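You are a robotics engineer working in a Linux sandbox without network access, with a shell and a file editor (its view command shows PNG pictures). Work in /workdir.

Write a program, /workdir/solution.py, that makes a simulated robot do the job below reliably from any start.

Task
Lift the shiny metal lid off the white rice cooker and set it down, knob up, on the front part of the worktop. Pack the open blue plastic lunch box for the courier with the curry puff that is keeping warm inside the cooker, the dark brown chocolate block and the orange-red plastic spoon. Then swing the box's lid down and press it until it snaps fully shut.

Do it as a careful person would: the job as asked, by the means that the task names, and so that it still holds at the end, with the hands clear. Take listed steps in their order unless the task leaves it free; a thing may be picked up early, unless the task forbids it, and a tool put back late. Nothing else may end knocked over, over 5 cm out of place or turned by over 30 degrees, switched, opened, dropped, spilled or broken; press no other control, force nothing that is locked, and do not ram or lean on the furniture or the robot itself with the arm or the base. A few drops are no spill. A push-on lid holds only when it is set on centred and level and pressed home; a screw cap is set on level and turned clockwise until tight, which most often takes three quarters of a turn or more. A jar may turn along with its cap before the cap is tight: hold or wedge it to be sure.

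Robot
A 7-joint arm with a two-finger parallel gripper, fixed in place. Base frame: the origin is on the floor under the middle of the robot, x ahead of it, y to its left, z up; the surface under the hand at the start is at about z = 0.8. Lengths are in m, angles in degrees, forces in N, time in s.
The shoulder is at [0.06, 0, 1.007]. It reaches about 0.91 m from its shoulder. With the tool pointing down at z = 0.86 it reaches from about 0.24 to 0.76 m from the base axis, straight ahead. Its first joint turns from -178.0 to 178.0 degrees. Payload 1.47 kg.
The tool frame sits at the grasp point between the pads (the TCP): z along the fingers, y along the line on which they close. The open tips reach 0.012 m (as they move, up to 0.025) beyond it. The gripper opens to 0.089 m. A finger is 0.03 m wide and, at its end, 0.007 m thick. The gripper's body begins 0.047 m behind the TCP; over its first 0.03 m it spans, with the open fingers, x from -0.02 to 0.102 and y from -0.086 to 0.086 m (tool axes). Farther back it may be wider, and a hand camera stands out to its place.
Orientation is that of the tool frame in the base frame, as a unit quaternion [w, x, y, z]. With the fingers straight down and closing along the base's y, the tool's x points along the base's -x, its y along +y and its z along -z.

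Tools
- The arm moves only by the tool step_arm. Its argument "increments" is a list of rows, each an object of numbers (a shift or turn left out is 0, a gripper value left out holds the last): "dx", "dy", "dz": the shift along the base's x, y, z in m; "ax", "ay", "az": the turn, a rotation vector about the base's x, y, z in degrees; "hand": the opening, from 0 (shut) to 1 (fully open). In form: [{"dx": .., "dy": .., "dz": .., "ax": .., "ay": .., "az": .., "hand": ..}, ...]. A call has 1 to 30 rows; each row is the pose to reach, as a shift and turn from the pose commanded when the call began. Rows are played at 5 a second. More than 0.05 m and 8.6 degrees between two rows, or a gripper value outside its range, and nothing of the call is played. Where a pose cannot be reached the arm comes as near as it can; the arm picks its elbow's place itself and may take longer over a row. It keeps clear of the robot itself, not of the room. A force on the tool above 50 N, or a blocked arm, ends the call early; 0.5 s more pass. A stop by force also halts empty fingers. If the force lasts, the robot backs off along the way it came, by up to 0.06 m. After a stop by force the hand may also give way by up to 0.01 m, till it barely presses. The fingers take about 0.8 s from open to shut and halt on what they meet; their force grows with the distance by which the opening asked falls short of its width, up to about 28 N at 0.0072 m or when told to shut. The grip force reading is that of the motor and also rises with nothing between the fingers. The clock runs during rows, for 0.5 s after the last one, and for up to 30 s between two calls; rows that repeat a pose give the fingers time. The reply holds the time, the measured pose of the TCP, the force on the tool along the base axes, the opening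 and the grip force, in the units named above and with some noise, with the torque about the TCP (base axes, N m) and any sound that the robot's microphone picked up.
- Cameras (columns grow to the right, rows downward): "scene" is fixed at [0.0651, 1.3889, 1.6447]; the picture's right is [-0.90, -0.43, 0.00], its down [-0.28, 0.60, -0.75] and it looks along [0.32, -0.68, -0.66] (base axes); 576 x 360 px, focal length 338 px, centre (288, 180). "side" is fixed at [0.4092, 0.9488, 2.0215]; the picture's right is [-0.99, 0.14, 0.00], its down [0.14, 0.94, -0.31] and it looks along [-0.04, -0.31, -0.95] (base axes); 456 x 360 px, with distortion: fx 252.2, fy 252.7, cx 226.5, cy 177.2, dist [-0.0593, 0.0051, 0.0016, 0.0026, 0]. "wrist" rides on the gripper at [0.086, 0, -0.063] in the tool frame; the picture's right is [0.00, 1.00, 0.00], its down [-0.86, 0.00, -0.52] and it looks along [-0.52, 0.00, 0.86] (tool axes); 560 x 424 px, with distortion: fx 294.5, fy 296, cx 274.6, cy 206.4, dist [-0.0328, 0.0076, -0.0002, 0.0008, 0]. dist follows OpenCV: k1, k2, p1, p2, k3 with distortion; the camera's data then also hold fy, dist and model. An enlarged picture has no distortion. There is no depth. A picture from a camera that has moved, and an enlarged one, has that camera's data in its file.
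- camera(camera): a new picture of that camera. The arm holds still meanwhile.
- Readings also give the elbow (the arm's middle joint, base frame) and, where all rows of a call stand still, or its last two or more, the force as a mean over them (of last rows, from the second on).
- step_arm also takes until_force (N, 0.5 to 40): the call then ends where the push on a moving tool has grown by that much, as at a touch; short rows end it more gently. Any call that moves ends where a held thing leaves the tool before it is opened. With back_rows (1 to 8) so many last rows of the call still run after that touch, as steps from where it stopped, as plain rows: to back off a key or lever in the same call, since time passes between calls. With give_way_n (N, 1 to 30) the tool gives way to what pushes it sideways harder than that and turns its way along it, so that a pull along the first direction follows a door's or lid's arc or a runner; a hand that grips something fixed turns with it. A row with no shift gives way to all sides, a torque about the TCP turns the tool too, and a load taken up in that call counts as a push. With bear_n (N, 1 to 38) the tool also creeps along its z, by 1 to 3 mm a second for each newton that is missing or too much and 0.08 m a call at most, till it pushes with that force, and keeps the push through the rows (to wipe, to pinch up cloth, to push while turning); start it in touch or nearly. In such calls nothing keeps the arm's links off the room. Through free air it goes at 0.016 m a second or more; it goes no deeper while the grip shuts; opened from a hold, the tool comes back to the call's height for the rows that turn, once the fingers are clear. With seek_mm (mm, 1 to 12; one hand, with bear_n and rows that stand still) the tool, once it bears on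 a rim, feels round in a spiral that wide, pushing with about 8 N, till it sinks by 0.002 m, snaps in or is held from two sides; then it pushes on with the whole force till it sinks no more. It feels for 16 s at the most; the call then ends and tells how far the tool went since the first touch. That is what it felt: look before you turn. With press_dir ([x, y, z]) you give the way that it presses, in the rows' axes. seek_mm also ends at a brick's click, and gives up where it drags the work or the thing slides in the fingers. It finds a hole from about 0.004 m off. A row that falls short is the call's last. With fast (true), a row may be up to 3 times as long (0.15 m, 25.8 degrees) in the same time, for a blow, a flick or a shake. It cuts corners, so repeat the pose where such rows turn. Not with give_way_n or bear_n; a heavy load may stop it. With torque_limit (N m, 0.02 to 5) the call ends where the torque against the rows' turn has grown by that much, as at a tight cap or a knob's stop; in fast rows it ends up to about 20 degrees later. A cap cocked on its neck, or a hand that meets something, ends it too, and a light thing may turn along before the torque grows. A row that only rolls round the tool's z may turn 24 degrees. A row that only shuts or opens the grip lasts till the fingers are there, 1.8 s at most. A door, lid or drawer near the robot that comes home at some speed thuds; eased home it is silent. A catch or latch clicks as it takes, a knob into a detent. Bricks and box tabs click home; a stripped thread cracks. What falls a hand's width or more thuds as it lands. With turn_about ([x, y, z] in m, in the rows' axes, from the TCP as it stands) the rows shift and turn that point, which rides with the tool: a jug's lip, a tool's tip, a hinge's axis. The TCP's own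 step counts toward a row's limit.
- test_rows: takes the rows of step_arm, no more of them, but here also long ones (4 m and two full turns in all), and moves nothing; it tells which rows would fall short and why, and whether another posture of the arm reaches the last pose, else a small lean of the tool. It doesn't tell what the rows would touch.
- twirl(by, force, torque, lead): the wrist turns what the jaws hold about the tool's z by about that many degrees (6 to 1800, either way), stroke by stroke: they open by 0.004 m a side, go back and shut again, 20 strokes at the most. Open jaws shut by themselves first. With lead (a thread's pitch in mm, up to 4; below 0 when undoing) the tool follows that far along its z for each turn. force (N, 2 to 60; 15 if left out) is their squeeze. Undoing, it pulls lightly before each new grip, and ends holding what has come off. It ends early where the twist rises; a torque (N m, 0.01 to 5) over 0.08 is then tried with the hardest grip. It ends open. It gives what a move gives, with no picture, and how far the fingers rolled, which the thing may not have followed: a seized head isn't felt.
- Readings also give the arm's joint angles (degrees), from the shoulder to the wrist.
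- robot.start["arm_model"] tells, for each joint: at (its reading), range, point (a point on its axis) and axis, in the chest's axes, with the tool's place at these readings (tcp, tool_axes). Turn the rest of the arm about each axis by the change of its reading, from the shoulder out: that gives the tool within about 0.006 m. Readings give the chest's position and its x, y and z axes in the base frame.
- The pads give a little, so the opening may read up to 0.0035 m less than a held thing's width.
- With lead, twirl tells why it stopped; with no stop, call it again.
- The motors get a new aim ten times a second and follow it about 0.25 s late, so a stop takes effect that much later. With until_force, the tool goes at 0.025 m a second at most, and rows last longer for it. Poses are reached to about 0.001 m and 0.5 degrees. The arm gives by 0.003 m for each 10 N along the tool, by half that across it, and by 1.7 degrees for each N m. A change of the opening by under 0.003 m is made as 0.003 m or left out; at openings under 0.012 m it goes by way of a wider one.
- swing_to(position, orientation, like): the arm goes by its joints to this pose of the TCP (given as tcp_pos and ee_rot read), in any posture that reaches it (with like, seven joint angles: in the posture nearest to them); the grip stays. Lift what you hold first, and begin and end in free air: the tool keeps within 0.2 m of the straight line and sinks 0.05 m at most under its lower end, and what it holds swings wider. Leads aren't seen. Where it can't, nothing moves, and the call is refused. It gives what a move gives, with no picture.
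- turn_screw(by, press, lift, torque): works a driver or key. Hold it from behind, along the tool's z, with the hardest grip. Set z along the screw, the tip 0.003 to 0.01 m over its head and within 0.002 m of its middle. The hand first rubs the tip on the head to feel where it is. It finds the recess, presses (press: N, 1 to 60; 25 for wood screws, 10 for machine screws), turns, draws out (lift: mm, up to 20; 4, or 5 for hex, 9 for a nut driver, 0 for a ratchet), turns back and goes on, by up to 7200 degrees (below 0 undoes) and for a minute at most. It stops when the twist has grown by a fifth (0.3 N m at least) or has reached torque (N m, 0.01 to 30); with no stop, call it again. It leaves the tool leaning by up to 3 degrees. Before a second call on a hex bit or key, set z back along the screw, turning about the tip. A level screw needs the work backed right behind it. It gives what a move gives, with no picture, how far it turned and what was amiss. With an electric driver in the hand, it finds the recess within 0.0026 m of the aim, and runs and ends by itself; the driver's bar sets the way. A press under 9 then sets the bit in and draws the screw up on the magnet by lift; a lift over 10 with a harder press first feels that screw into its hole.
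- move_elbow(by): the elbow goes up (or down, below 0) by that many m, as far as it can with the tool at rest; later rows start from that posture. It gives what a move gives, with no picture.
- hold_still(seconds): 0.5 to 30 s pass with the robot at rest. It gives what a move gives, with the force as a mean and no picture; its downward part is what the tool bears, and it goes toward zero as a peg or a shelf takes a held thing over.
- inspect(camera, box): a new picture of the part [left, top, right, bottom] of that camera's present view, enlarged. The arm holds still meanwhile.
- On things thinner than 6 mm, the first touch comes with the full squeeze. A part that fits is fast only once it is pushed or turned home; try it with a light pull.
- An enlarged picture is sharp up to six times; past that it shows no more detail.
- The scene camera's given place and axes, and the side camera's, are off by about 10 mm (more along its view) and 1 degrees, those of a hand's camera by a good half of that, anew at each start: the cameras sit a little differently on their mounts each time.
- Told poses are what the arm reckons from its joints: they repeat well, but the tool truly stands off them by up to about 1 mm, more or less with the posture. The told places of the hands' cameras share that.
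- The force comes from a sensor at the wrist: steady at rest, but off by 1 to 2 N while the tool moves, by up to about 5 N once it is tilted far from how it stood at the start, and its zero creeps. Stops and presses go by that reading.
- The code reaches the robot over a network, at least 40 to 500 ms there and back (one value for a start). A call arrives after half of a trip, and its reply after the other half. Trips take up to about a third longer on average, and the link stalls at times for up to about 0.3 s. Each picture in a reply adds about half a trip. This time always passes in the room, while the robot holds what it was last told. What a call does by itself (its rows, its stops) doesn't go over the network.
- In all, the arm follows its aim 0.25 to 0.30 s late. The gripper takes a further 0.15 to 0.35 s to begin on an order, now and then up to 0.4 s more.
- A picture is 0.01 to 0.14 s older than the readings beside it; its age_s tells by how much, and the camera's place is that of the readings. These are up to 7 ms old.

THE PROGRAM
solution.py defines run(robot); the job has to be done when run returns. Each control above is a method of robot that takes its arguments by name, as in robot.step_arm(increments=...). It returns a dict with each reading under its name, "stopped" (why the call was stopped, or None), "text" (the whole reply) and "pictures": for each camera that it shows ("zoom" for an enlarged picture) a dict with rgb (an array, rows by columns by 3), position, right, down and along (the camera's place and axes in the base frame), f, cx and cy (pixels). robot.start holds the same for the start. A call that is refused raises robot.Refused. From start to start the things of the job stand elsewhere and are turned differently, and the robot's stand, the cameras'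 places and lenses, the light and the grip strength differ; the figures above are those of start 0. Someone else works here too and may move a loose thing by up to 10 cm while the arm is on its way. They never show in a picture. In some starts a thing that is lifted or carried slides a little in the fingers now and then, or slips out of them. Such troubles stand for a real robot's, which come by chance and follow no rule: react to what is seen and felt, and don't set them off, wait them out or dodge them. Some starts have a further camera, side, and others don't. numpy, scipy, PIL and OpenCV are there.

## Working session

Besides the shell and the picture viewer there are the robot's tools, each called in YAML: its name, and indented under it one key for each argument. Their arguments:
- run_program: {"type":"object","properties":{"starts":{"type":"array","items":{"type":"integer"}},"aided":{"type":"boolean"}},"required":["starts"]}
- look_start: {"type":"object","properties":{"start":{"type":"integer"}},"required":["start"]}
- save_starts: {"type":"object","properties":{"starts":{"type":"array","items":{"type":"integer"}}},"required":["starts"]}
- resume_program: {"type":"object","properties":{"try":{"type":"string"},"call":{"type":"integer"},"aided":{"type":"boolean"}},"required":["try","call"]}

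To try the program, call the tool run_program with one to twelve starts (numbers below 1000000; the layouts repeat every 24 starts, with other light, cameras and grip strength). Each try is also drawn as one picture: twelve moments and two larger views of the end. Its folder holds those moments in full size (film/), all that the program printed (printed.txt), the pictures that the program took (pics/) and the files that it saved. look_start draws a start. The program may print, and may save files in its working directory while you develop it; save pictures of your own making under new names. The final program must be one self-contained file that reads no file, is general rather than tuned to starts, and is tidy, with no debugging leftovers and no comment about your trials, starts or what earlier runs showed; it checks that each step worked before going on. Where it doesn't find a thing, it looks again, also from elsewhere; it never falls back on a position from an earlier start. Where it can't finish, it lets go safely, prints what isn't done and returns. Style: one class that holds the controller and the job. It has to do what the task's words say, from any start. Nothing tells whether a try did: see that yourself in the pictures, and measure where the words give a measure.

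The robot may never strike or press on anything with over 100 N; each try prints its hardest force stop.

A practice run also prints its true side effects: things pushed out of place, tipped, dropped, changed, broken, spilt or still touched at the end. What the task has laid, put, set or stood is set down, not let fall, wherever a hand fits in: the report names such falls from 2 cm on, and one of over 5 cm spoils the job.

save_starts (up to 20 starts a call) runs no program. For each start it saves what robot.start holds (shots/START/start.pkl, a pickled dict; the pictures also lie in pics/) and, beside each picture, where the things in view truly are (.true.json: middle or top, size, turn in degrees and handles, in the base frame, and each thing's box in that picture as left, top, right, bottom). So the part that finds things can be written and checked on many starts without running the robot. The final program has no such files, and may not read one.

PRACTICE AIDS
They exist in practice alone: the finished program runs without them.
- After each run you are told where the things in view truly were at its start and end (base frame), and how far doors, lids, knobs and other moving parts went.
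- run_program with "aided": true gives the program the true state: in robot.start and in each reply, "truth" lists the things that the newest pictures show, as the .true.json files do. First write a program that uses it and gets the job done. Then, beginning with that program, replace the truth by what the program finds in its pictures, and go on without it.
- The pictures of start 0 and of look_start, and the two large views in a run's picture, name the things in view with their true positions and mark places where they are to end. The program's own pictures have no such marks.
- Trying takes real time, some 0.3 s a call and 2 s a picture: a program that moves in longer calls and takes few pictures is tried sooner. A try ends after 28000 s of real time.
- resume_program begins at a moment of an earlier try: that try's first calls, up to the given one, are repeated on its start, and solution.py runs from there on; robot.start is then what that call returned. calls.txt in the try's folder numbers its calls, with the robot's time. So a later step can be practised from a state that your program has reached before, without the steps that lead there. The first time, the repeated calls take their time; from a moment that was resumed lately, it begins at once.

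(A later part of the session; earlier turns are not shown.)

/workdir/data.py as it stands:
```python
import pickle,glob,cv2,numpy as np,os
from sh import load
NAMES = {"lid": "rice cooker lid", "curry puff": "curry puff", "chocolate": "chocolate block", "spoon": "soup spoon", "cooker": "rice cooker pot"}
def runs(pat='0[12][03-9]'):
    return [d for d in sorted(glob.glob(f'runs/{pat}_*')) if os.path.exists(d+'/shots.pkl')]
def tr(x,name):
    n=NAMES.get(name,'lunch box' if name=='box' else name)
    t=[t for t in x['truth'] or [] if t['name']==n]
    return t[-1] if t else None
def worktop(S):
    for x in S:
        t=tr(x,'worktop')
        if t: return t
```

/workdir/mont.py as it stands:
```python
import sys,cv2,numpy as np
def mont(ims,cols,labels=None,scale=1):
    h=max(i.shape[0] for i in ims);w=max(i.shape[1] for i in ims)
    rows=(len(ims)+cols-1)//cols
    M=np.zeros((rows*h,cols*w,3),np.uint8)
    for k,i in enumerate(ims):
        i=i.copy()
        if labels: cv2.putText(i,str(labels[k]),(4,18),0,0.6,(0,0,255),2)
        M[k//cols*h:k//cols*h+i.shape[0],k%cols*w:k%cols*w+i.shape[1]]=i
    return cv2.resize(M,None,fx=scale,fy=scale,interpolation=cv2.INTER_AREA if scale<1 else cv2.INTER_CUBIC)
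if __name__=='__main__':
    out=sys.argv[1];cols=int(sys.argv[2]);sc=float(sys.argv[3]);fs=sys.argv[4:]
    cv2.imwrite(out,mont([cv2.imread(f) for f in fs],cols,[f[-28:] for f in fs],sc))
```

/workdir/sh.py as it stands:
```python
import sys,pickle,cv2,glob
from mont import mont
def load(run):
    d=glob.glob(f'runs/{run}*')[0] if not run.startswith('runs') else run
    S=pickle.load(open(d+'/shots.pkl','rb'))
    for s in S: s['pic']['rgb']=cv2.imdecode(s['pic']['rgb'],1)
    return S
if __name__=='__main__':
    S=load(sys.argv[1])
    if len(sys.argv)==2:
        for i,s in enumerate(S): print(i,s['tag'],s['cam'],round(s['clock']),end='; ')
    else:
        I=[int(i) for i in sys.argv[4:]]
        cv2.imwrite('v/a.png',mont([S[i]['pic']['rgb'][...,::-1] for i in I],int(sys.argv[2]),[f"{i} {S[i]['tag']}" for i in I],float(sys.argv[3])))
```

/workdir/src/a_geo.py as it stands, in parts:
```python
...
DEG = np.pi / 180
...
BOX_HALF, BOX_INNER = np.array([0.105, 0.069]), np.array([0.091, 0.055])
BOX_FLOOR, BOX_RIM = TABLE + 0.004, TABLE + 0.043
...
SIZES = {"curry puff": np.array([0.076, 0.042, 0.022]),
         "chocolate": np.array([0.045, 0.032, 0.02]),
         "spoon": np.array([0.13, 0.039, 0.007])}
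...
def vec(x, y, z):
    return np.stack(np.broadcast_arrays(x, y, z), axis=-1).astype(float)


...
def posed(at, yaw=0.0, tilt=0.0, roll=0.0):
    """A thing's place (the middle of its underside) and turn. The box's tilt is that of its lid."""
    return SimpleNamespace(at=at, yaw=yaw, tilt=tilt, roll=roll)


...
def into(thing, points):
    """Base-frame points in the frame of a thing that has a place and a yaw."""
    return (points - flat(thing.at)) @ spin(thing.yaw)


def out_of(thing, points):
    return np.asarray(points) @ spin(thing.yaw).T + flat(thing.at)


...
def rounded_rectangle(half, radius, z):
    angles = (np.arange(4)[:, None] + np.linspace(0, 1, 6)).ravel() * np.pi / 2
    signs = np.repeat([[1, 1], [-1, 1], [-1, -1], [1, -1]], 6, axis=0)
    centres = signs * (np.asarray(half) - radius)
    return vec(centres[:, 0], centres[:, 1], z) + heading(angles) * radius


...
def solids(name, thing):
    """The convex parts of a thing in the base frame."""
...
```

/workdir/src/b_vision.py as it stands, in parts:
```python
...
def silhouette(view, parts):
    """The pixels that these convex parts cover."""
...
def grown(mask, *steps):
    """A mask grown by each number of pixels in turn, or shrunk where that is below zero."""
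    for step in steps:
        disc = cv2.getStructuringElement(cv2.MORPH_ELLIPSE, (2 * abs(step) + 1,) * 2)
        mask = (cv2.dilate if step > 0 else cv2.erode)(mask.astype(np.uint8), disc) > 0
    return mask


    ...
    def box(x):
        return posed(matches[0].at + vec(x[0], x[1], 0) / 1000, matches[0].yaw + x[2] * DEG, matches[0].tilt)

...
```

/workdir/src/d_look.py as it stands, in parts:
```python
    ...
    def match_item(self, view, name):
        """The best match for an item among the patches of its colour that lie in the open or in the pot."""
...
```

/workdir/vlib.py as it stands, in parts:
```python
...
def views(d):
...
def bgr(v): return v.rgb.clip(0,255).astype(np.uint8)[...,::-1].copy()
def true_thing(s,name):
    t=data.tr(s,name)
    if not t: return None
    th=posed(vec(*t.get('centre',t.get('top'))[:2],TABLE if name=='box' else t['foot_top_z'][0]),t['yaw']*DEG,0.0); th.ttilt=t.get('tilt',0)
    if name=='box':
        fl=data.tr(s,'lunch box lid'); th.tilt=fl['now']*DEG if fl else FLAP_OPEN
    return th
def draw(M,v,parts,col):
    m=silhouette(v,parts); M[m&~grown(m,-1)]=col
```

```bash
cd /workdir && grep -v "^  t" runs/022_start10/log.txt | grep -v -E "TRAVEL|lid_spot" | cut -c1-150 | sed -n '7,110p'; echo; grep -n -B14 -A6 "passed its limit" runs/022_start3/log.txt | cut -c1-170 | head -40
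```

```text
PIC 6 spot lid
SEEN lid [0.74  0.245 0.954] 0 0 score 1.00 shown 1.00 None 0.2s
SURVEY [ 1.5  0.6 -5.7] [0.12 0.29 0.15] [ 0.02070713 -0.3222239 ] 0 0.27500000000000013 {'box': ([0.401, 0.174, 0.8], 238), 'chocolate': ([0.259, 0.0
PLAN plan_knob_grasp cost 45.0 [0.734 0.243 1.011] r 0.72 yaw,lean [  0.  -0. -34.] 1.0s
PIC 7 spot lid
SEEN lid [0.739 0.245 0.954] 0 0 score 1.05 shown 1.00  d 1 0.2s
PIC 8 spot lid
SEEN lid [0.74  0.245 0.954] 0 0 score 1.00 shown 1.00  d 1 0.2s
PIC 9 spot lid
SEEN lid [0.53  0.371 0.8  ] 0 0 score 1.04 shown 1.00  d 1 0.2s
PIC 10 spot curry puff
SEEN curry puff [0.7386 0.2366 0.842 ] 179 0 score 0.92 shown 1.00 None 0.3s
PLAN plan_grasp curry puff cost 21.4 [0.744 0.238 0.873] r 0.72 yaw,lean [-19.  -9. -14.] 3.0s
PIC 11 spot curry puff
SEEN curry puff [0.7395 0.2365 0.842 ] 180 0 score 0.93 shown 1.00  d 1 0.2s
PIC 12 spot curry puff
SEEN curry puff [0.7417 0.2367 0.842 ] 180 0 score 0.93 shown 1.00  d 2 0.2s
PLAN plan_packing curry puff cost 0.0 [0.406 0.21  0.836] r 0.40 yaw,lean [-144.   -6.   16.] 2.2s
PIC 13 check box
BOX ok
PLAN plan_grasp chocolate cost 6.6 [0.259 0.061 0.829] r 0.21 yaw,lean [73. -5.  2.] 4.5s
PIC 14 spot chocolate
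UNSEEN chocolate
PIC 15 spot chocolate
UNSEEN chocolate
PIC 16 spot chocolate
SEEN chocolate [0.4016 0.3888 0.8   ] 76 0 score 0.84 shown 1.00 MOVED d 359 0.1s
PLAN plan_grasp chocolate cost 30.0 [0.401 0.387 0.826] r 0.52 yaw,lean [-63.   0.   0.] 5.9s
PIC 17 spot chocolate
SEEN chocolate [0.4026 0.3922 0.8   ] 76 0 score 0.94 shown 1.00  d 4 0.1s
PIC 18 spot chocolate
SEEN chocolate [0.4024 0.3924 0.8   ] 76 0 score 0.95 shown 1.00  d 0 0.1s
PLAN plan_packing chocolate cost 0.0 [0.359 0.143 0.831] r 0.33 yaw,lean [98. -0.  0.] 2.1s
PIC 19 check box
BOX ok
PLAN plan_grasp spoon cost 2.1 [0.342 0.607 0.826] r 0.67 yaw,lean [-11.  -1.  -3.] 2.5s
PIC 20 spot spoon
SEEN spoon [0.351  0.6215 0.8   ] 54 0 score 0.97 shown 1.00  d 2 0.1s
PIC 21 spot spoon
SEEN spoon [0.3512 0.6216 0.8   ] 54 0 score 0.97 shown 1.00  d 0 0.1s
RECOVER RuntimeError: missed the spoon
PLAN plan_grasp spoon cost 9.4 [0.332 0.598 0.829] r 0.66 yaw,lean [164.  -7. -23.] 2.9s
PIC 22 spot spoon
SEEN spoon [0.3497 0.6218 0.8   ] 56 0 score 0.92 shown 1.00  d 1 0.1s
PIC 23 spot spoon
SEEN spoon [0.3504 0.6218 0.8   ] 56 0 score 0.93 shown 1.00  d 1 0.1s
PLAN plan_packing spoon cost 1.2 [0.41  0.131 0.833] r 0.37 yaw,lean [-144.   14.  -20.] 2.6s
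PIC 24 check box
BOX ok
PIC 25 spot box
SEEN box [0.4028 0.1722 0.8   ] 238 105 score 0.98 shown 0.75  d 2 0.1s
UNSEEN curry puff
SEEN chocolate [0.3604 0.1433 0.804 ] 213 0 score 0.96 shown 1.00  d 3 0.0s
SEEN spoon [0.4274 0.158  0.804 ] 59 0 score 0.92 shown 1.00  d 1 0.1s
PIC 26 spot curry puff
UNSEEN curry puff
PIC 27 spot curry puff
UNSEEN curry puff
PIC 28 spot curry puff
UNSEEN curry puff
PIC 29 spot curry puff
SEEN curry puff [0.4105 0.2183 0.804 ] 56 0 score 0.80 shown 1.00 None 0.2s
PLAN plan_grasp curry puff cost 54.7 [0.402 0.217 0.836] r 0.41 yaw,lean [ 25. -14.  -7.] 3.3s
PLAN plan_grasp curry puff cost 54.7 [0.402 0.217 0.836] r 0.41 yaw,lean [ 25. -14.  -7.] 3.2s
PIC 30 spot curry puff
SEEN curry puff [0.4228 0.2198 0.804 ] -8 0 score 0.82 shown 0.77 MOVED d 12 0.1s
PLAN plan_grasp curry puff cost 20.1 [0.406 0.222 0.836] r 0.41 yaw,lean [-47. -16. -20.] 3.1s
PIC 31 spot curry puff
UNSEEN curry puff
PIC 32 spot curry puff
UNSEEN curry puff
PIC 33 spot curry puff
SEEN curry puff [0.4198 0.1949 0.804 ] 163 0 score 0.74 shown 0.53 MOVED d 25 0.1s
PLAN plan_grasp curry puff cost 14.5 [0.405 0.202 0.837] r 0.40 yaw,lean [-45. -18.  -8.] 3.1s
PIC 34 spot curry puff
UNSEEN curry puff
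PIC 35 spot curry puff
UNSEEN curry puff
PIC 36 spot curry puff
UNSEEN curry puff
PIC 37 spot curry puff
UNSEEN curry puff
PIC 38 spot curry puff
SEEN curry puff [0.4101 0.2188 0.804 ] 58 0 score 0.81 shown 1.00 MOVED d 26 0.2s
PLAN plan_grasp curry puff cost 53.6 [0.404 0.221 0.836] r 0.41 yaw,lean [ 25. -13.  -7.] 3.3s
PIC 39 spot curry puff
SEEN curry puff [0.4253 0.2197 0.804 ] 348 0 score 0.82 shown 0.70 MOVED d 15 0.1s
PLAN plan_grasp curry puff cost 19.2 [0.406 0.222 0.837] r 0.41 yaw,lean [130. -18. -23.] 3.4s
PIC 40 spot curry puff
SEEN curry puff [0.4694 0.4131 0.8   ] 150 0 score 0.86 shown 0.70 MOVED d 198 0.3s
RECOVER RuntimeError: could not line up on the curry puff
PLAN plan_grasp curry puff cost 91.7 [0.448 0.428 0.833] r 0.58 yaw,lean [107. -30.  -3.] 3.7s
PIC 41 spot curry puff
UNSEEN curry puff
PIC 42 spot curry puff
SEEN curry puff [0.5832 0.4017 0.8   ] 206 0 score 0.71 shown 1.00 MOVED d 114 0.1s
PLAN plan_grasp curry puff cost 192.8 [0.574 0.397 0.829] r 0.65 yaw,lean [-13.  -3. -13.] 3.8s
PIC 43 spot curry puff
UNSEEN curry puff
PIC 44 spot curry puff
SEEN curry puff [0.6019 0.4003 0.8   ] 110 0 score 0.70 shown 1.00 MOVED d 19 0.3s
PLAN plan_grasp curry puff cost 145.8 [0.601 0.406 0.831] r 0.68 yaw,lean [58. 14. -2.] 3.7s
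PIC 45 spot curry puff
UNSEEN curry puff

130-SEEN spoon [ 0.4528 -0.0836  0.8   ] 174 0 score 0.89 shown 1.00 None 0.1s
131-PLAN plan_grasp spoon cost 2.3 [ 0.473 -0.086  0.826] r 0.42 yaw,lean [ 6. -1.  5.] 3.4s
132-  t200 [0.4837, -0.0582, 0.996] F [0.1, 0.3, -0.2] w 0.0884 0.1 [0, -6, -3, 118, -10, 71, 47] 
133-  t203 [0.4829, -0.087, 0.9361] F [0.0, 0.1, -0.2] w 0.0884 0.1 [-1, 0, -10, 122, 0, 64, -4] 
134-  t204 [0.4829, -0.0869, 0.9361] F [0.0, 0.2, -0.2] w 0.0884 0.1 [-1, -1, -10, 122, 0, 64, -4] 
135-TRAVEL 0.4s None
136-  t206 [0.4831, -0.0871, 0.936] F [0.0, 0.0, -0.3] w 0.028 0.0 [-1, -1, -10, 122, 0, 64, -4] 
137-PIC 20 spot spoon
138-SEEN spoon [ 0.4531 -0.0832  0.8   ] 173 0 score 0.97 shown 1.00  d 1 0.1s
139-  t209 [0.4794, -0.0863, 0.8818] F [-0.1, 0.1, -0.2] w 0.028 0.1 [-1, 2, -10, 128, 0, 55, -5] 
140-PIC 21 spot spoon
141-SEEN spoon [ 0.453  -0.0837  0.8   ] 173 0 score 0.97 shown 0.90  d 0 0.1s
142-  t213 [0.4736, -0.0858, 0.8264] F [-0.5, 0.2, 0.9] w 0.028 0.0 [-1, 7, -10, 132, 1, 44, -5] stopped in row 14: touch
143-  t214 [0.4739, -0.0857, 0.8279] F [-0.9, 0.4, 3.1] w 0.01 24.8 [-1, 7, -10, 132, 1, 45, -5] 
144:  t215 [0.4739, -0.0859, 0.8296] F [-0.4, -0.2, 2.7] w 0.0 19.0 [-1, 6, -10, 132, 1, 45, -5] stopped in row 3: the force on the tool passed its limit at 50 N (the rea
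145:RECOVER RuntimeError: stopped in row 3: the force on the tool passed its limit at 50 N (the readings are from after the stop); the commanded pose is now the m
146-  t217 [0.474, -0.0859, 0.8296] F [-0.2, 0.0, 2.7] w 0.0 19.0 [-1, 6, -10, 132, 1, 45, -5] 
147-  t218 [0.4773, -0.0861, 0.8676] F [-0.1, 0.0, -0.4] w 0.0 19.8 [-1, 2, -10, 130, 0, 51, -4] stopped in row 3: the held thing left the tool
148-  t220 [0.4775, -0.086, 0.8675] F [-0.1, 0.3, -0.3] w 0.0888 0.0 [-1, 3, -10, 130, 0, 51, -4] 
149-  t224 [0.4771, -0.05, 1.0124] F [0.1, 0.1, -0.2] w 0.0888 0.1 [0, -9, 0, 119, -11, 72, 56] 
150-  t226 [0.4749, -0.0207, 0.9711] F [0.0, 0.2, -0.2] w 0.0888 0.0 [0, -8, 7, 126, -20, 66, 106] 
151-TRAVEL 0.3s None
```

```bash
cd /workdir && cat vlib.py && cat > two.py <<'E'
import sys,cv2
from sh import load
from mont import mont
# usage: two.py cols scale run:idx,idx ...
ims=[];labs=[]
for a in sys.argv[3:]:
    r,I=a.split(':'); S=load('runs/'+r)
    for i in map(int,I.split(',')): ims.append(S[i]['pic']['rgb'][...,::-1]); labs.append(f"{r[4:]} {i} {S[i]['tag']}")
cv2.imwrite('v/a.png',mont(ims,int(sys.argv[1]),labs,float(sys.argv[2])))
E
python3 two.py 4 0.7 022_start7:1,2,14,16 022_start10:25,26,29,30,40,42 022_start7:34,17; sed -n 112,130p runs/022_start3/log.txt | cut -c1-200; grep -B6 "missed the spoon" runs/022_start10/log.txt | cut -c1-150
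```

```text
import data,cv2,numpy as np,sys,pickle,time
from mont import mont
exec(''.join(open(f'src/{n}.py').read() for n in('a_geo','b_vision','c_arm','d_look','e_job')))
def bare():
    l=LunchPacker.__new__(LunchPacker); l.shoulder=np.array([0.06,0,1.007]); l.things={}; l.reply={'grip_width':0.089}; l.load=None
    l.mount=[np.zeros(3),np.zeros(3)]; return l
def views(d):
    S=[s for s in data.load(d) if s['cam']=='wrist']
    vs=[make_view(s['pic'],(s['pos'],s['rot'])) for s in S]
    for v,s in zip(vs,S): v.s=s
    sv=[v for v in vs if v.s['tag'] in('survey','start')]
    if not sv: return None,[]
    l=bare(); l.sv=l.calibrate(sv); l.inward,l.edge=front_edge(l.sv); out=[]
    for v in vs:
        l.reply={'grip_width':v.s['width']}; out.append(l.develop(v))
    c=[true_thing(s,'lid') for s in S if true_thing(s,'lid')] or [posed(s['things']['cooker'][0]) for s in S if 'cooker' in s['things']][-1:]
    l.things['cooker']=c[0]
    return l,out
def bgr(v): return v.rgb.clip(0,255).astype(np.uint8)[...,::-1].copy()
def true_thing(s,name):
    t=data.tr(s,name)
    if not t: return None
    th=posed(vec(*t.get('centre',t.get('top'))[:2],TABLE if name=='box' else t['foot_top_z'][0]),t['yaw']*DEG,0.0); th.ttilt=t.get('tilt',0)
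    if name=='box':
        fl=data.tr(s,'lunch box lid'); th.tilt=fl['now']*DEG if fl else FLAP_OPEN
    return th
def draw(M,v,parts,col):
    m=silhouette(v,parts); M[m&~grown(m,-1)]=col
  t171 [0.4834, -0.0871, 0.9356] F [0.0, 0.3, -0.1] w 0.0276 0.1 [-9, -1, -2, 123, 0, 63, -3] 
PIC 17 spot spoon
SEEN spoon [ 0.4534 -0.083   0.8   ] 172 0 score 0.98 shown 1.00  d 0 0.1s
  t174 [0.4778, -0.0863, 0.8821] F [-0.1, 0.3, 0.0] w 0.0276 0.1 [-9, 1, -2, 128, 0, 54, -3] 
PIC 18 spot spoon
SEEN spoon [ 0.4532 -0.0832  0.8   ] 172 0 score 0.97 shown 0.89  d 0 0.1s
  t178 [0.4752, -0.0859, 0.8263] F [-0.6, 0.3, 0.9] w 0.0276 0.1 [-9, 7, -2, 132, 0, 44, -3] stopped in row 14: touch
  t179 [0.4754, -0.0863, 0.828] F [-1.3, 0.2, 3.4] w 0.01 24.9 [-9, 7, -2, 132, 0, 45, -3] 
  t180 [0.4768, -0.086, 0.8357] F [-0.1, 0.2, -0.3] w 0.0 20.1 [-9, 6, -2, 132, 0, 46, -3] stopped in row 3: the held thing left the tool
RECOVER RuntimeError: stopped in row 3: the held thing left the tool; the commanded pose is now the measured one
  t182 [0.4767, -0.0861, 0.8358] F [-0.2, 0.2, -0.3] w 0.0 20.0 [-9, 6, -2, 132, 0, 46, -3] 
  t184 [0.4839, -0.0874, 0.9301] F [0.0, 0.1, -0.5] w 0.0 20.5 [-8, -1, -2, 123, 0, 62, -3] 
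  t186 [0.4839, -0.0874, 0.9301] F [-0.1, 0.2, -0.4] w 0.0884 0.0 [-8, -1, -2, 123, 0, 62, -3] 
  t189 [0.4837, -0.0525, 1.0116] F [0.0, 0.1, -0.4] w 0.0884 0.0 [-7, -7, 5, 117, -10, 73, 56] 
  t192 [0.4817, -0.0259, 0.9728] F [-0.1, 0.2, -0.1] w 0.0884 0.0 [-6, -7, 11, 124, -18, 66, 105] 
  t193 [0.4817, -0.0259, 0.9729] F [0.1, 0.3, -0.2] w 0.0884 0.0 [1, -7, 3, 124, -19, 66, 106] 
TRAVEL 0.3s None
PIC 19 spot spoon
SEEN spoon [ 0.4528 -0.0836  0.8   ] 174 0 score 0.89 shown 1.00 None 0.1s
SEEN spoon [0.351  0.6215 0.8   ] 54 0 score 0.97 shown 1.00  d 2 0.1s
  t249 [0.3381, 0.6031, 0.8818] F [0.0, 0.2, -0.2] w 0.0284 0.1 [59, 40, 8, 74, -7, 62, 15] 
PIC 21 spot spoon
SEEN spoon [0.3512 0.6216 0.8   ] 54 0 score 0.97 shown 1.00  d 0 0.1s
  t253 [0.3396, 0.6064, 0.8259] F [-0.1, 0.0, 0.6] w 0.0284 0.1 [59, 45, 8, 76, -8, 56, 15] stopped in row 14: touch
  t256 [0.3405, 0.6068, 0.8288] F [0.0, 0.2, 0.8] w 0.0 19.2 [59, 45, 8, 75, -8, 56, 15] stopped in row 2: the held thing left the tool
RECOVER RuntimeError: missed the spoon
```

View /workdir/v/a.png

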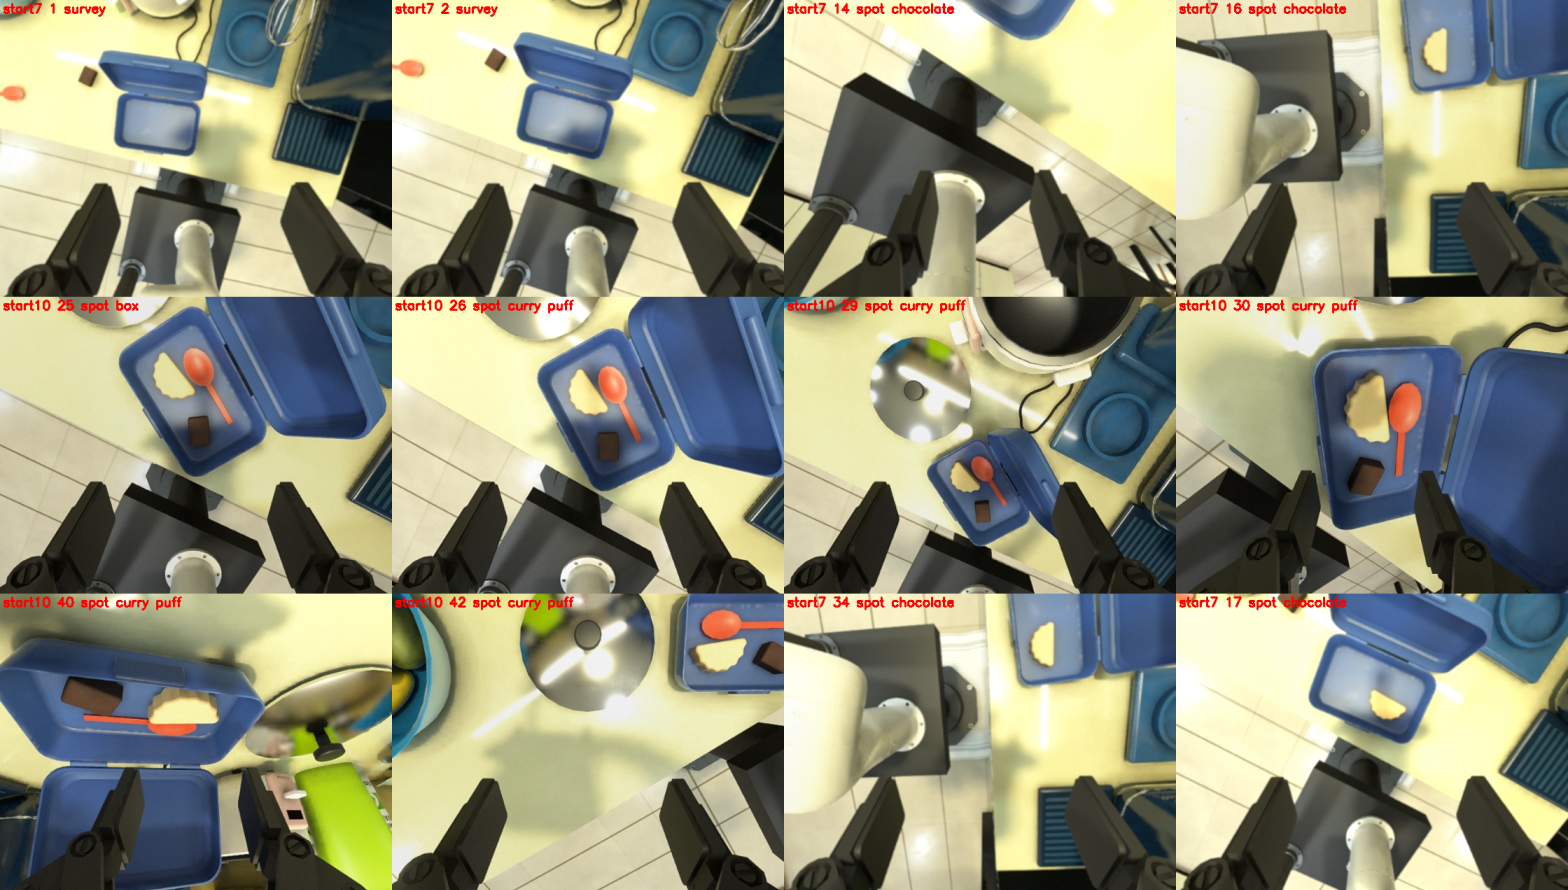

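```bash
cd /workdir && cat data.py | head -40; cat > t_mask.py <<'E'
from vlib import *
# usage: t_mask.py name cols scale run:idx,...
name=sys.argv[1]; ims=[];labs=[]
for a in sys.argv[4:]:
    r,I=a.split(':'); l,V=views('runs/'+r)
    for i in map(int,I.split(',')):
        v=V[i]; M=bgr(v)
        for k,t in v.s.get('things',{}).items():
            if k in('box','lid'): l.things[k]=posed(*t)
        m=v.masks[name]; M[m&~grown(m,-1)]=(255,0,255)
        f=l.match_item(v,name)
        if f: draw(M,v,solids(name,f),(0,255,0))
        ims.append(M); labs.append(f"{r[4:]} {i} "+(f"{f.score:.2f} {f.shown:.2f} {np.round(f.at[:2],2)}" if f else ''))
cv2.imwrite('v/a.png',mont(ims,int(sys.argv[2]),labs,float(sys.argv[3])))
E
python3 t_mask.py chocolate 4 0.7 022_start7:0,1,2,3,4,5,34 022_start10:1,2,3,4,5
```

```text
import pickle,glob,cv2,numpy as np,os
from sh import load
NAMES = {"lid": "rice cooker lid", "curry puff": "curry puff", "chocolate": "chocolate block", "spoon": "soup spoon", "cooker": "rice cooker pot"}
def runs(pat='0[12][03-9]'):
    return [d for d in sorted(glob.glob(f'runs/{pat}_*')) if os.path.exists(d+'/shots.pkl')]
def tr(x,name):
    n=NAMES.get(name,'lunch box' if name=='box' else name)
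    t=[t for t in x['truth'] or [] if t['name']==n]
    return t[-1] if t else None
def worktop(S):
    for x in S:
        t=tr(x,'worktop')
        if t: return t
```

View /workdir/v/a.png

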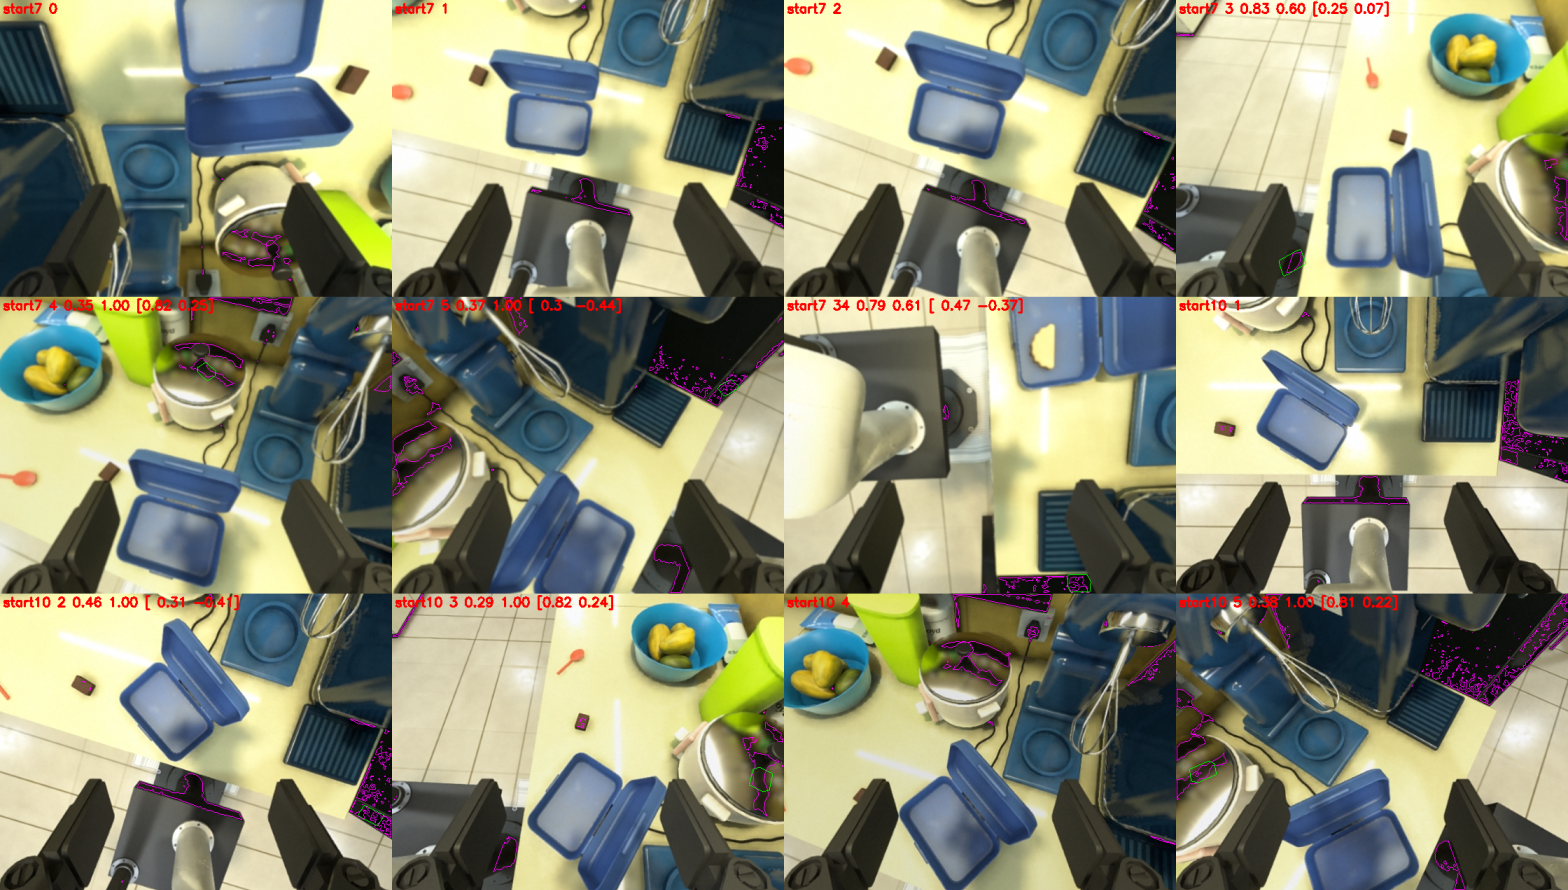

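```bash
cd /workdir && cat t_items.py t_items2.py | cut -c1-220; ls runs | tr '\n' ' '; ls runs/022_start7; cat runs/022_start7/*.json 2>/dev/null | head -c 600
```

```text
from vlib import *
import multiprocessing as mp
def work(d):
    l,V=views(d); rows=[]
    if not V: return []
    tb=[true_thing(v.s,'box') for v in V if true_thing(v.s,'box')][0]; w=data.worktop([v.s for v in V])
    inw=heading((w['yaw']-180)*DEG)
    line=f"{d[5:]} box {norm(l.things['box'].at-tb.at)*1000:.1f} {wrap(l.things['box'].yaw-tb.yaw)/DEG:.1f} edge {wrap(azimuth(l.inward)-azimuth(inw))/DEG:.0f} {l.depth(np.array(w['top']))*1000-180:.0f} inplace "
    box0=l.things['box']
    for i,v in enumerate(V):
        tag=v.s['tag']; l.things['box']=box0
        if tag=='spot box' and (v.s['load'] or v.s['width']<0.01):
            l.look=lambda:v; line+=str(int(l.box_is_in_place()))
            n=0
            for a in range(6):
                l.things['box']=posed(box0.at+heading(a*1.05)*0.025,box0.yaw,box0.tilt); n+=l.box_is_in_place()
            line+=f'({n}) '; continue
        if v.s['load']: continue
        shut=(true_thing(v.s,'box') or box0).tilt<1
        names=['chocolate','spoon'] if tag in('survey','start') else ['box','chocolate','spoon','curry puff'][:1 if shut else 4] if tag=='spot box' else [tag[5:]] if tag[5:] in list(SIZES)+['lid'] else []
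        for n in names:
            t0=time.process_time()
            m=l.match_box(v) if n=='box' else l.match_lid(v) if n=='lid' else l.match_item(v,n)
            if n=='spoon' and tag=='spot spoon' and is_plain(m): l.things[n]=m
            t=true_thing(v.s,n); dt=time.process_time()-t0
            vis=np.mean(sample(v,~v.hidden,np.vstack(solids(n,t))[None])) if t and n!='lid' else 0
            if m: m=SimpleNamespace(**{k:x for k,x in vars(m).items() if k not in('view','pixels')})
            rows.append(dict(d=d,i=i,tag=tag,n=n,m=m,t=t,vis=vis,dt=dt,w=v.s['width']))
    print(line,flush=True)
    return rows
if __name__=='__main__':
    R=sum(mp.Pool(2).map(work,data.runs(*sys.argv[1:])),[]); pickle.dump(R,open('items.pkl','wb'))
from vlib import *
R=pickle.load(open('items.pkl','rb'))
for r in R:
    m,t=r['m'],r['t']
    r['e']=norm(flat(m.at-t.at))*1000 if m and t else 999
    per=2 if r['n']=='chocolate' or r['n']=='curry puff' else 1
    r['a']=(abs(wrap(per*(m.yaw-t.yaw)))/per/DEG if r['n']!='lid' else 0) if m and t else 999
for n in('lid','box','chocolate','spoon','curry puff'):
    for tag in('survey','spot '+n,'spot box')[:2 if n=='box' else 3]:
        G=[r for r in R if r['n']==n and r['tag'].replace('start','survey')==tag]
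        if not G: continue
        ok=[r for r in G if r['e']<8 and r['a']<15 and is_plain(r['m'])]
        print(f"== {n} {tag}: {len(ok)}/{len(G)} dt {np.mean([r['dt'] for r in G]):.2f}",*([ 'err',np.percentile([r['e'] for r in ok],[50,90,100]).round(1),'ang',np.percentile([r['a'] for r in ok],[50,90,100]).round(1),'
        for r in G:
            m=r['m']
            if r in ok and not (n=='spoon' and m.tilt): continue
            if is_plain(m) or (r['vis']>0.8 and tag!='survey'):
                print('   ',r['d'][5:],r['i'],f"vis {r['vis']:.1f} tt {r['t'] and r['t'].ttilt}",m and f"score {m.score:.2f} shown {m.shown:.1f} err {r['e']:.0f} ang {r['a']:.0f} tilt {m.tilt/DEG:.0f} z {m.at[2]:.3f}")
print([round(r['t'].tilt/DEG) for r in R if r['n']=='box' and r['t'] and r['t'].tilt<1])
003_start0 004_start0 005_start0 006_start0 007_start0 008_start0 009_start0 010_start0 011_start0 012_start0 013_start0 014_start1 014_start15 014_start21 014_start3 014_start7 014_start9 015_start50 015_start52 015_start53 015_start54 015_start56 015_start58 015_start59 015_start60 015_start62 015_start65 015_start66 015_start68 016_start54 017_start53 018_start53 019_start65 020_start50 020_start52 020_start53 020_start56 020_start58 020_start59 020_start61 020_start64 020_start65 020_start67 020_start70 020_start71 021_start0 021_start1 021_start2 021_start3 022_start0 022_start10 022_start11 022_start12 022_start13 022_start3 022_start4 022_start5 022_start6 022_start7 022_start8 022_start9 calls.txt
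film
film.png
log.txt
maps.pkl
pics
printed.txt
shots.pkl
solution.py
```

```bash
cd /workdir && ls shots/7 shots/7/pics && python3 - <<'E'
import json
print(json.load(open('/workdir/shots/7/pics/000_scene.true.json'))[:3] if 1 else '')
E
```

```text
shots/7:
pics
start.pkl

shots/7/pics:
000_scene.json
000_scene.png
000_scene.true.json
000_side.json
000_side.png
000_side.true.json
000_wrist.json
000_wrist.png
000_wrist.true.jsonTraceback (most recent call last):
  File "<stdin>", line 2, in <module>
KeyError: slice(None, 3, None)
```

```bash
cd /workdir && cat > t_px.py <<'E'
from vlib import *
l,V=views('runs/022_start7')
for i in (0,1,2,3,4):
    v=V[i]; m=grown(silhouette(v,solids('chocolate',posed(vec(0.467,0.386,0.8),-13*DEG))),-2)&~v.hidden
    px=v.rgb[m]; lg=v.logs[m]
    red,blue=(lg[:,::2]-lg[:,1:2]-l.tint).T; light=lg[:,1]-np.log(60)
    print(i,m.sum(),np.percentile(px,[10,50,90],axis=0).round().tolist(),[np.percentile(x,[10,50,90]).round(2).tolist() for x in(red,blue,light)],v.masks['chocolate'][m].mean(), np.median(v.rgb[v.masks['worktop']],axis=0))
E
python3 t_px.py
```

```text
0 1052 [[68.0, 53.0, 28.0], [121.0, 90.0, 59.0], [126.0, 96.0, 65.0]] [[0.16, 0.24, 0.27], [-0.23, -0.06, -0.03], [-0.02, 0.45, 0.55]] 0.0 [210.92969 206.87598 142.32812]
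1 452 [[82.0, 63.0, 38.0], [119.0, 89.0, 59.0], [126.0, 102.0, 64.0]] [[0.15, 0.23, 0.26], [-0.15, -0.06, -0.03], [0.16, 0.45, 0.66]] 0.0 [252.30273 245.79785 169.41992]
2 538 [[85.0, 65.0, 38.0], [123.0, 92.0, 61.0], [131.0, 103.0, 68.0]] [[0.14, 0.23, 0.26], [-0.15, -0.05, -0.03], [0.21, 0.48, 0.66]] 0.0 [254.03125 251.8916  173.66895]
3 326 [[82.0, 64.0, 34.0], [118.0, 89.0, 57.0], [126.0, 97.0, 64.0]] [[0.15, 0.23, 0.26], [-0.21, -0.07, -0.04], [0.21, 0.44, 0.59]] 0.0 [253.875   251.29688 177.125  ]
4 285 [[92.0, 70.0, 46.0], [112.0, 84.0, 56.0], [118.0, 95.0, 63.0]] [[0.15, 0.23, 0.26], [-0.11, -0.05, -0.01], [0.22, 0.39, 0.59]] 0.0 [235.125   230.29199 157.0293 ]
```

```bash
cd /workdir && python3 - <<'E'
import json
d=json.load(open('/workdir/shots/7/pics/000_scene.true.json')); print(d.keys()); print([t for t in list(d.values())[-1]][:1] if isinstance(list(d.values())[-1],list) else d)
E
cat > label.py <<'E'
"""Pseudo truth for the pictures of unaided runs: nearest-in-time close estimate."""
from vlib import *
import re,json,glob
def start_truth(n):
    out={}
    for f in glob.glob(f'shots/{n%24}/pics/*.true.json'):
        d=json.load(open(f)); L=[v for v in d.values() if isinstance(v,list)][0]
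        for t in L: out[t['name']]=t
    return {'truth':list(out.values())}
def labelled(d):
    l,V=views(d)
    if not V: return l,V
    if V[0].s['truth'] or V[-1].s['truth']:
        for v in V: v.true={n:true_thing(v.s,n) for n in ('box','lid',*SIZES) if true_thing(v.s,n)}
        return l,V
    st=start_truth(int(d.split('start')[1]))
    for i,v in enumerate(V):
        if v.s['tag'] in('survey','start'):
            v.true={n:true_thing(st,n) for n in ('box','lid','chocolate','spoon') if true_thing(st,n)}
        else:
            nxt=V[min(i+1,len(V)-1)].s['things']; now=v.s['things']; v.true={}
            for n in ('box','lid',*SIZES):
                t=nxt.get(n) if v.s['tag'] in('spot '+n,'spot box') and n in nxt else now.get(n)
                if t is not None: v.true[n]=posed(*t); v.true[n].ttilt=0
    return l,V
E
cat > t_px.py <<'E'
from label import *
import multiprocessing as mp
def work(d):
    l,V=labelled(d); rows=[]
    if d.endswith('022_start7'): V=V[:14]
    if d.endswith('022_start10'): V=V[:14]+V[17:29]
    rng=np.random.default_rng(0)
    for i,v in enumerate(V):
        if v.s['load'] or 'box' not in v.true: continue
        tag=v.s['tag']; box=v.true['box']
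        pale=v.masks['pale']; wl=np.percentile(v.logs[...,1][pale],60) if pale.sum()>500 else np.nan
        block_=v.hidden|grown(silhouette(v,solids('box',box)[1:]),4)
        def add(cls,m,n=120):
            lg=v.logs[m]
            if len(lg)>15:
                lg=lg[rng.integers(len(lg),size=n)]
                rows.append((cls,d,i,wl,np.c_[lg[:,::2]-lg[:,1:2]-l.tint,lg[:,1]-np.log(60)],lg,l.tint))
        sil={n:silhouette(v,solids(n,t)) for n,t in v.true.items() if n!='lid'}
        for n in SIZES:
            if n not in v.true: continue
            t=v.true[n]; inbox=np.all(np.abs(into(box,t.at)[:2])<BOX_HALF)
            if not (tag=='spot '+n or (tag=='spot box' and inbox and box.tilt>1) or (tag in('survey','start') and n!='curry puff')): continue
            m=grown(sil[n],-3)&~block_
            if not inbox: m&=~grown(sil['box'],4)
            else: m&=silhouette(v,[out_of(box,rounded_rectangle(BOX_HALF-0.008,0.02,BOX_RIM))])
            add(n+(' box' if inbox else ' pot' if t.at[2]>0.83 and n=='curry puff' else ''),m)
        m=grown(sil['box'],-8)&~v.hidden
        for n in SIZES:
            if n in sil: m&=~grown(sil[n],8)
        if tag in('survey','spot box'): add('box',m)
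        add('finger',grown(v.hidden,-25),30)
    return rows
if __name__=='__main__':
    R=sum(mp.Pool(2).map(work,data.runs('0[12][0-9]')),[]); pickle.dump(R,open('px.pkl','wb')); print(len(R))
E
time python3 t_px.py
```

```text
dict_keys(['time_s', 'things'])
[{'name': 'rice cooker lid', 'centre': [0.74, 0.245, 0.982], 'size': [0.202, 0.202, 0.056], 'yaw': -135.0, 'tilt': 0, 'foot_top_z': [0.954, 1.01], 'box': [269, 86, 326, 127]}]multiprocessing.pool.RemoteTraceback: 
"""
Traceback (most recent call last):
  File "/workdir/t_px.py", line 4, in work
    l,V=labelled(d); rows=[]
        ~~~~~~~~^^^
  File "/workdir/label.py", line 11, in labelled
    l,V=views(d)
        ~~~~~^^^
  File "/workdir/vlib.py", line 13, in views
    l=bare(); l.sv=l.calibrate(sv); l.inward,l.edge=front_edge(l.sv); out=[]
                   ~~~~~~~~~~~^^^^
  File "<string>", line 1148, in calibrate
  File "<string>", line 515, in mount_shift
RuntimeError: cannot make out the fingers
"""

The above exception was the direct cause of the following exception:

Traceback (most recent call last):
  File "/workdir/t_px.py", line 34, in <module>
    R=sum(mp.Pool(2).map(work,data.runs('0[12][0-9]')),[]); pickle.dump(R,open('px.pkl','wb')); print(len(R))
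          ~~~~~~~~~~~~~~^^^^^^^^^^^^^^^^^^^^^^^^^^^^^^
RuntimeError: cannot make out the fingers

real	0m34.712s
user	1m3.982s
sys	0m2.135s
```

```bash
cd /workdir && sed -i 's/    if not sv: return None,\[\]/    if len(sv)<3: return None,[]/' vlib.py && time python3 t_px.py && cat > t_sc.py <<'E'
import pickle,numpy as np,cv2,sys
R=pickle.load(open('px.pkl','rb'))
cols={'chocolate':(0,60,140),'chocolate box':(140,0,140),'spoon':(0,0,255),'spoon box':(120,120,255),'curry puff pot':(0,200,200),'curry puff box':(0,170,0),'box':(255,80,0),'finger':(60,60,60)}
def plot(fx,fy,xr,yr,lab):
    W,H=520,440; im=np.full((H,W,3),255,np.uint8)
    for t in np.arange(np.ceil(xr[0]*2)/2,xr[1],0.5):
        x=int((t-xr[0])/(xr[1]-xr[0])*W); im[:,x]=220; cv2.putText(im,f'{t:.1f}',(x,H-4),0,0.4,(0,0,0))
    for t in np.arange(np.ceil(yr[0]*5)/5,yr[1],0.2):
        y=H-1-int((t-yr[0])/(yr[1]-yr[0])*H); im[y]=220; cv2.putText(im,f'{t:.1f}',(0,y),0,0.4,(0,0,0))
    P=[];C=[]
    for r in R:
        f=r[4][:30]; P.append(np.c_[fx(f,r),fy(f,r)]); C+=[cols[r[0]]]*len(f)
    P=np.vstack(P);C=np.array(C);o=np.random.permutation(len(P));P=P[o];C=C[o]
    ok=np.isfinite(P).all(1);P=P[ok];C=C[ok]
    x=((P[:,0]-xr[0])/(xr[1]-xr[0])*W).astype(int).clip(0,W-1); y=(H-1-(P[:,1]-yr[0])/(yr[1]-yr[0])*H).astype(int).clip(0,H-1)
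    im[y,x]=C; cv2.putText(im,lab,(40,14),0,0.5,(0,0,0)); return im
L=lambda f,r:f[:,2]; Ln=lambda f,r:f[:,2]-(r[3]-np.log(200)); Rd=lambda f,r:f[:,0]; B=lambda f,r:f[:,1]
a=np.hstack([plot(L,Rd,(-2,1.6),(-0.9,1.3),'red vs light'),plot(L,B,(-2,1.6),(-1.2,1.4),'blue vs light'),plot(Rd,B,(-0.9,1.3),(-1.2,1.4),'blue vs red')])
b=np.hstack([plot(Ln,Rd,(-2,1.6),(-0.9,1.3),'red vs rel light'),plot(Ln,B,(-2,1.6),(-1.2,1.4),'blue vs rel light'),plot(Rd,B,(-0.2,0.6),(-0.8,0.8),'blue vs red')])
cv2.imwrite('v/a.png',np.vstack([a,b]))
print(np.round(sorted({tuple(np.round(r[6],3)) for r in R},key=lambda t:t[1]),2).tolist())
E
python3 t_sc.py
```

```text
2186
real	0m36.939s
user	1m10.557s
sys	0m1.654s
Traceback (most recent call last):
  File "/workdir/t_sc.py", line 18, in <module>
    a=np.hstack([plot(L,Rd,(-2,1.6),(-0.9,1.3),'red vs light'),plot(L,B,(-2,1.6),(-1.2,1.4),'blue vs light'),plot(Rd,B,(-0.9,1.3),(-1.2,1.4),'blue vs red')])
                 ~~~~^^^^^^^^^^^^^^^^^^^^^^^^^^^^^^^^^^^^^^^^^
  File "/workdir/t_sc.py", line 12, in plot
    f=r[4][:30]; P.append(np.c_[fx(f,r),fy(f,r)]); C+=[cols[r[0]]]*len(f)
                                                       ~~~~^^^^^^
KeyError: 'curry puff'
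```

View /workdir/v/a.png

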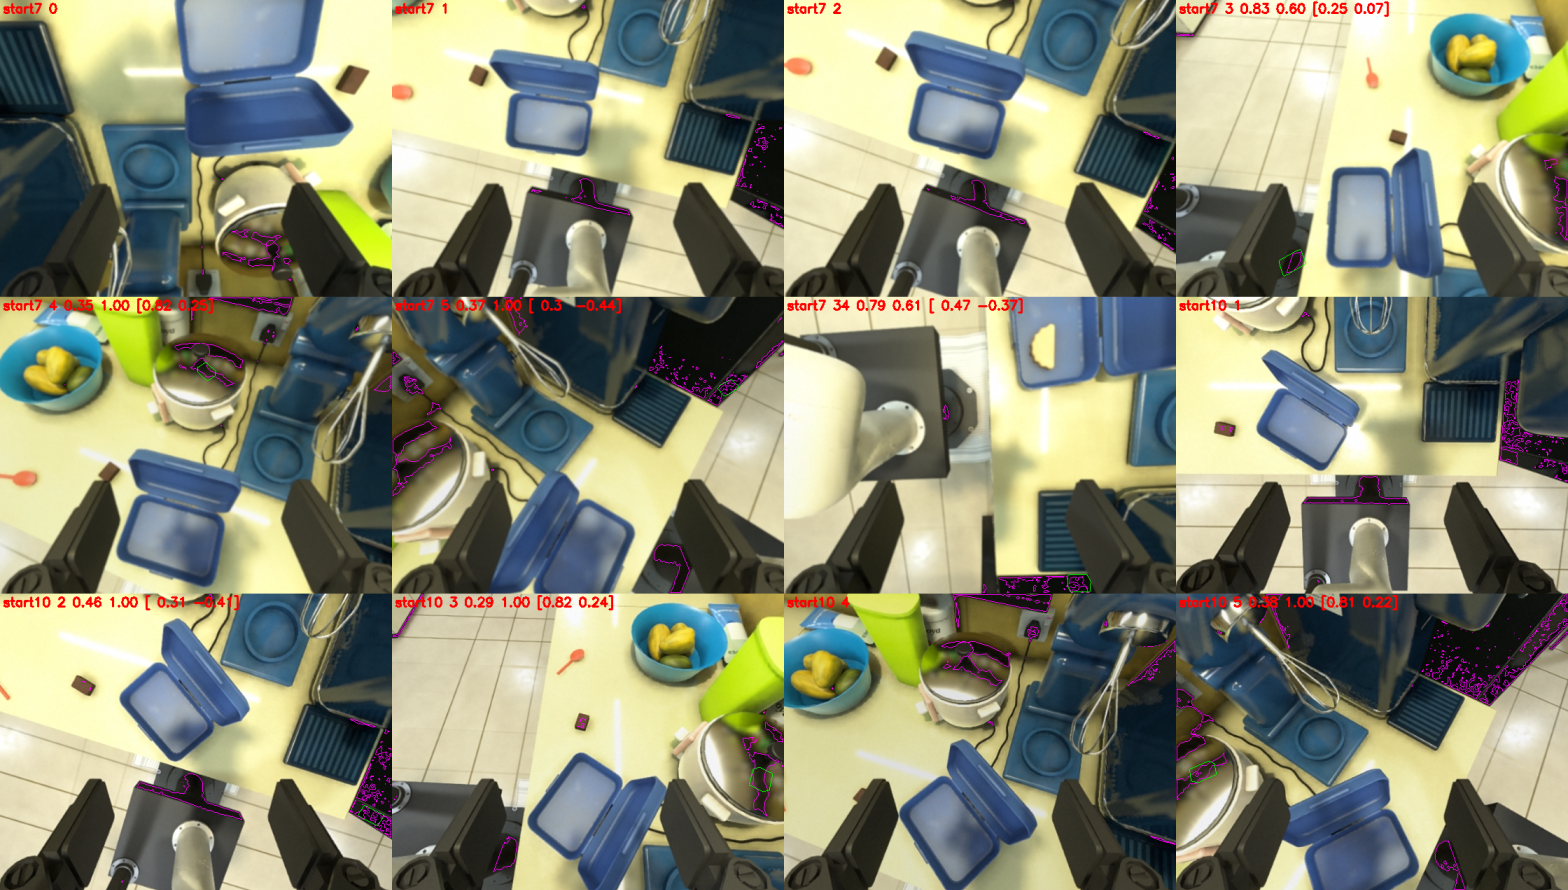

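```bash
cd /workdir && sed -i "s/cols={/cols={'curry puff':(0,255,0),/" t_sc.py && python3 t_sc.py
```

```text
[[0.10000000149011612, -0.44999998807907104], [0.10000000149011612, -0.4399999976158142], [0.029999999329447746, -0.41999998688697815], [0.05000000074505806, -0.41999998688697815], [0.07999999821186066, -0.41999998688697815], [0.019999999552965164, -0.41999998688697815], [0.05999999865889549, -0.41999998688697815], [0.05000000074505806, -0.4099999964237213], [0.09000000357627869, -0.4000000059604645], [0.03999999910593033, -0.4000000059604645], [0.03999999910593033, -0.4000000059604645], [0.029999999329447746, -0.4000000059604645], [0.05000000074505806, -0.4000000059604645], [0.029999999329447746, -0.4000000059604645], [0.07999999821186066, -0.4000000059604645], [0.029999999329447746, -0.4000000059604645], [0.07999999821186066, -0.38999998569488525], [0.019999999552965164, -0.38999998569488525], [0.03999999910593033, -0.38999998569488525], [0.05000000074505806, -0.38999998569488525], [0.03999999910593033, -0.38999998569488525], [0.019999999552965164, -0.38999998569488525], [0.07000000029802322, -0.38999998569488525], [0.03999999910593033, -0.38999998569488525], [0.019999999552965164, -0.38999998569488525], [0.029999999329447746, -0.38999998569488525], [0.03999999910593033, -0.38999998569488525], [0.029999999329447746, -0.3799999952316284], [0.029999999329447746, -0.3799999952316284], [0.03999999910593033, -0.3799999952316284], [0.03999999910593033, -0.3799999952316284], [0.03999999910593033, -0.3799999952316284], [0.05999999865889549, -0.3799999952316284], [0.029999999329447746, -0.3799999952316284], [0.03999999910593033, -0.3799999952316284], [0.03999999910593033, -0.3799999952316284], [0.03999999910593033, -0.3799999952316284], [0.05999999865889549, -0.3700000047683716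], [-0.019999999552965164, -0.3700000047683716], [0.03999999910593033, -0.3700000047683716], [0.019999999552965164, -0.36000001430511475], [0.009999999776482582, -0.3499999940395355], [0.009999999776482582, -0.3499999940395355], [0.029999999329447746, -0.33000001311302185], [0.019999999552965164, -0.3199999928474426]]
```

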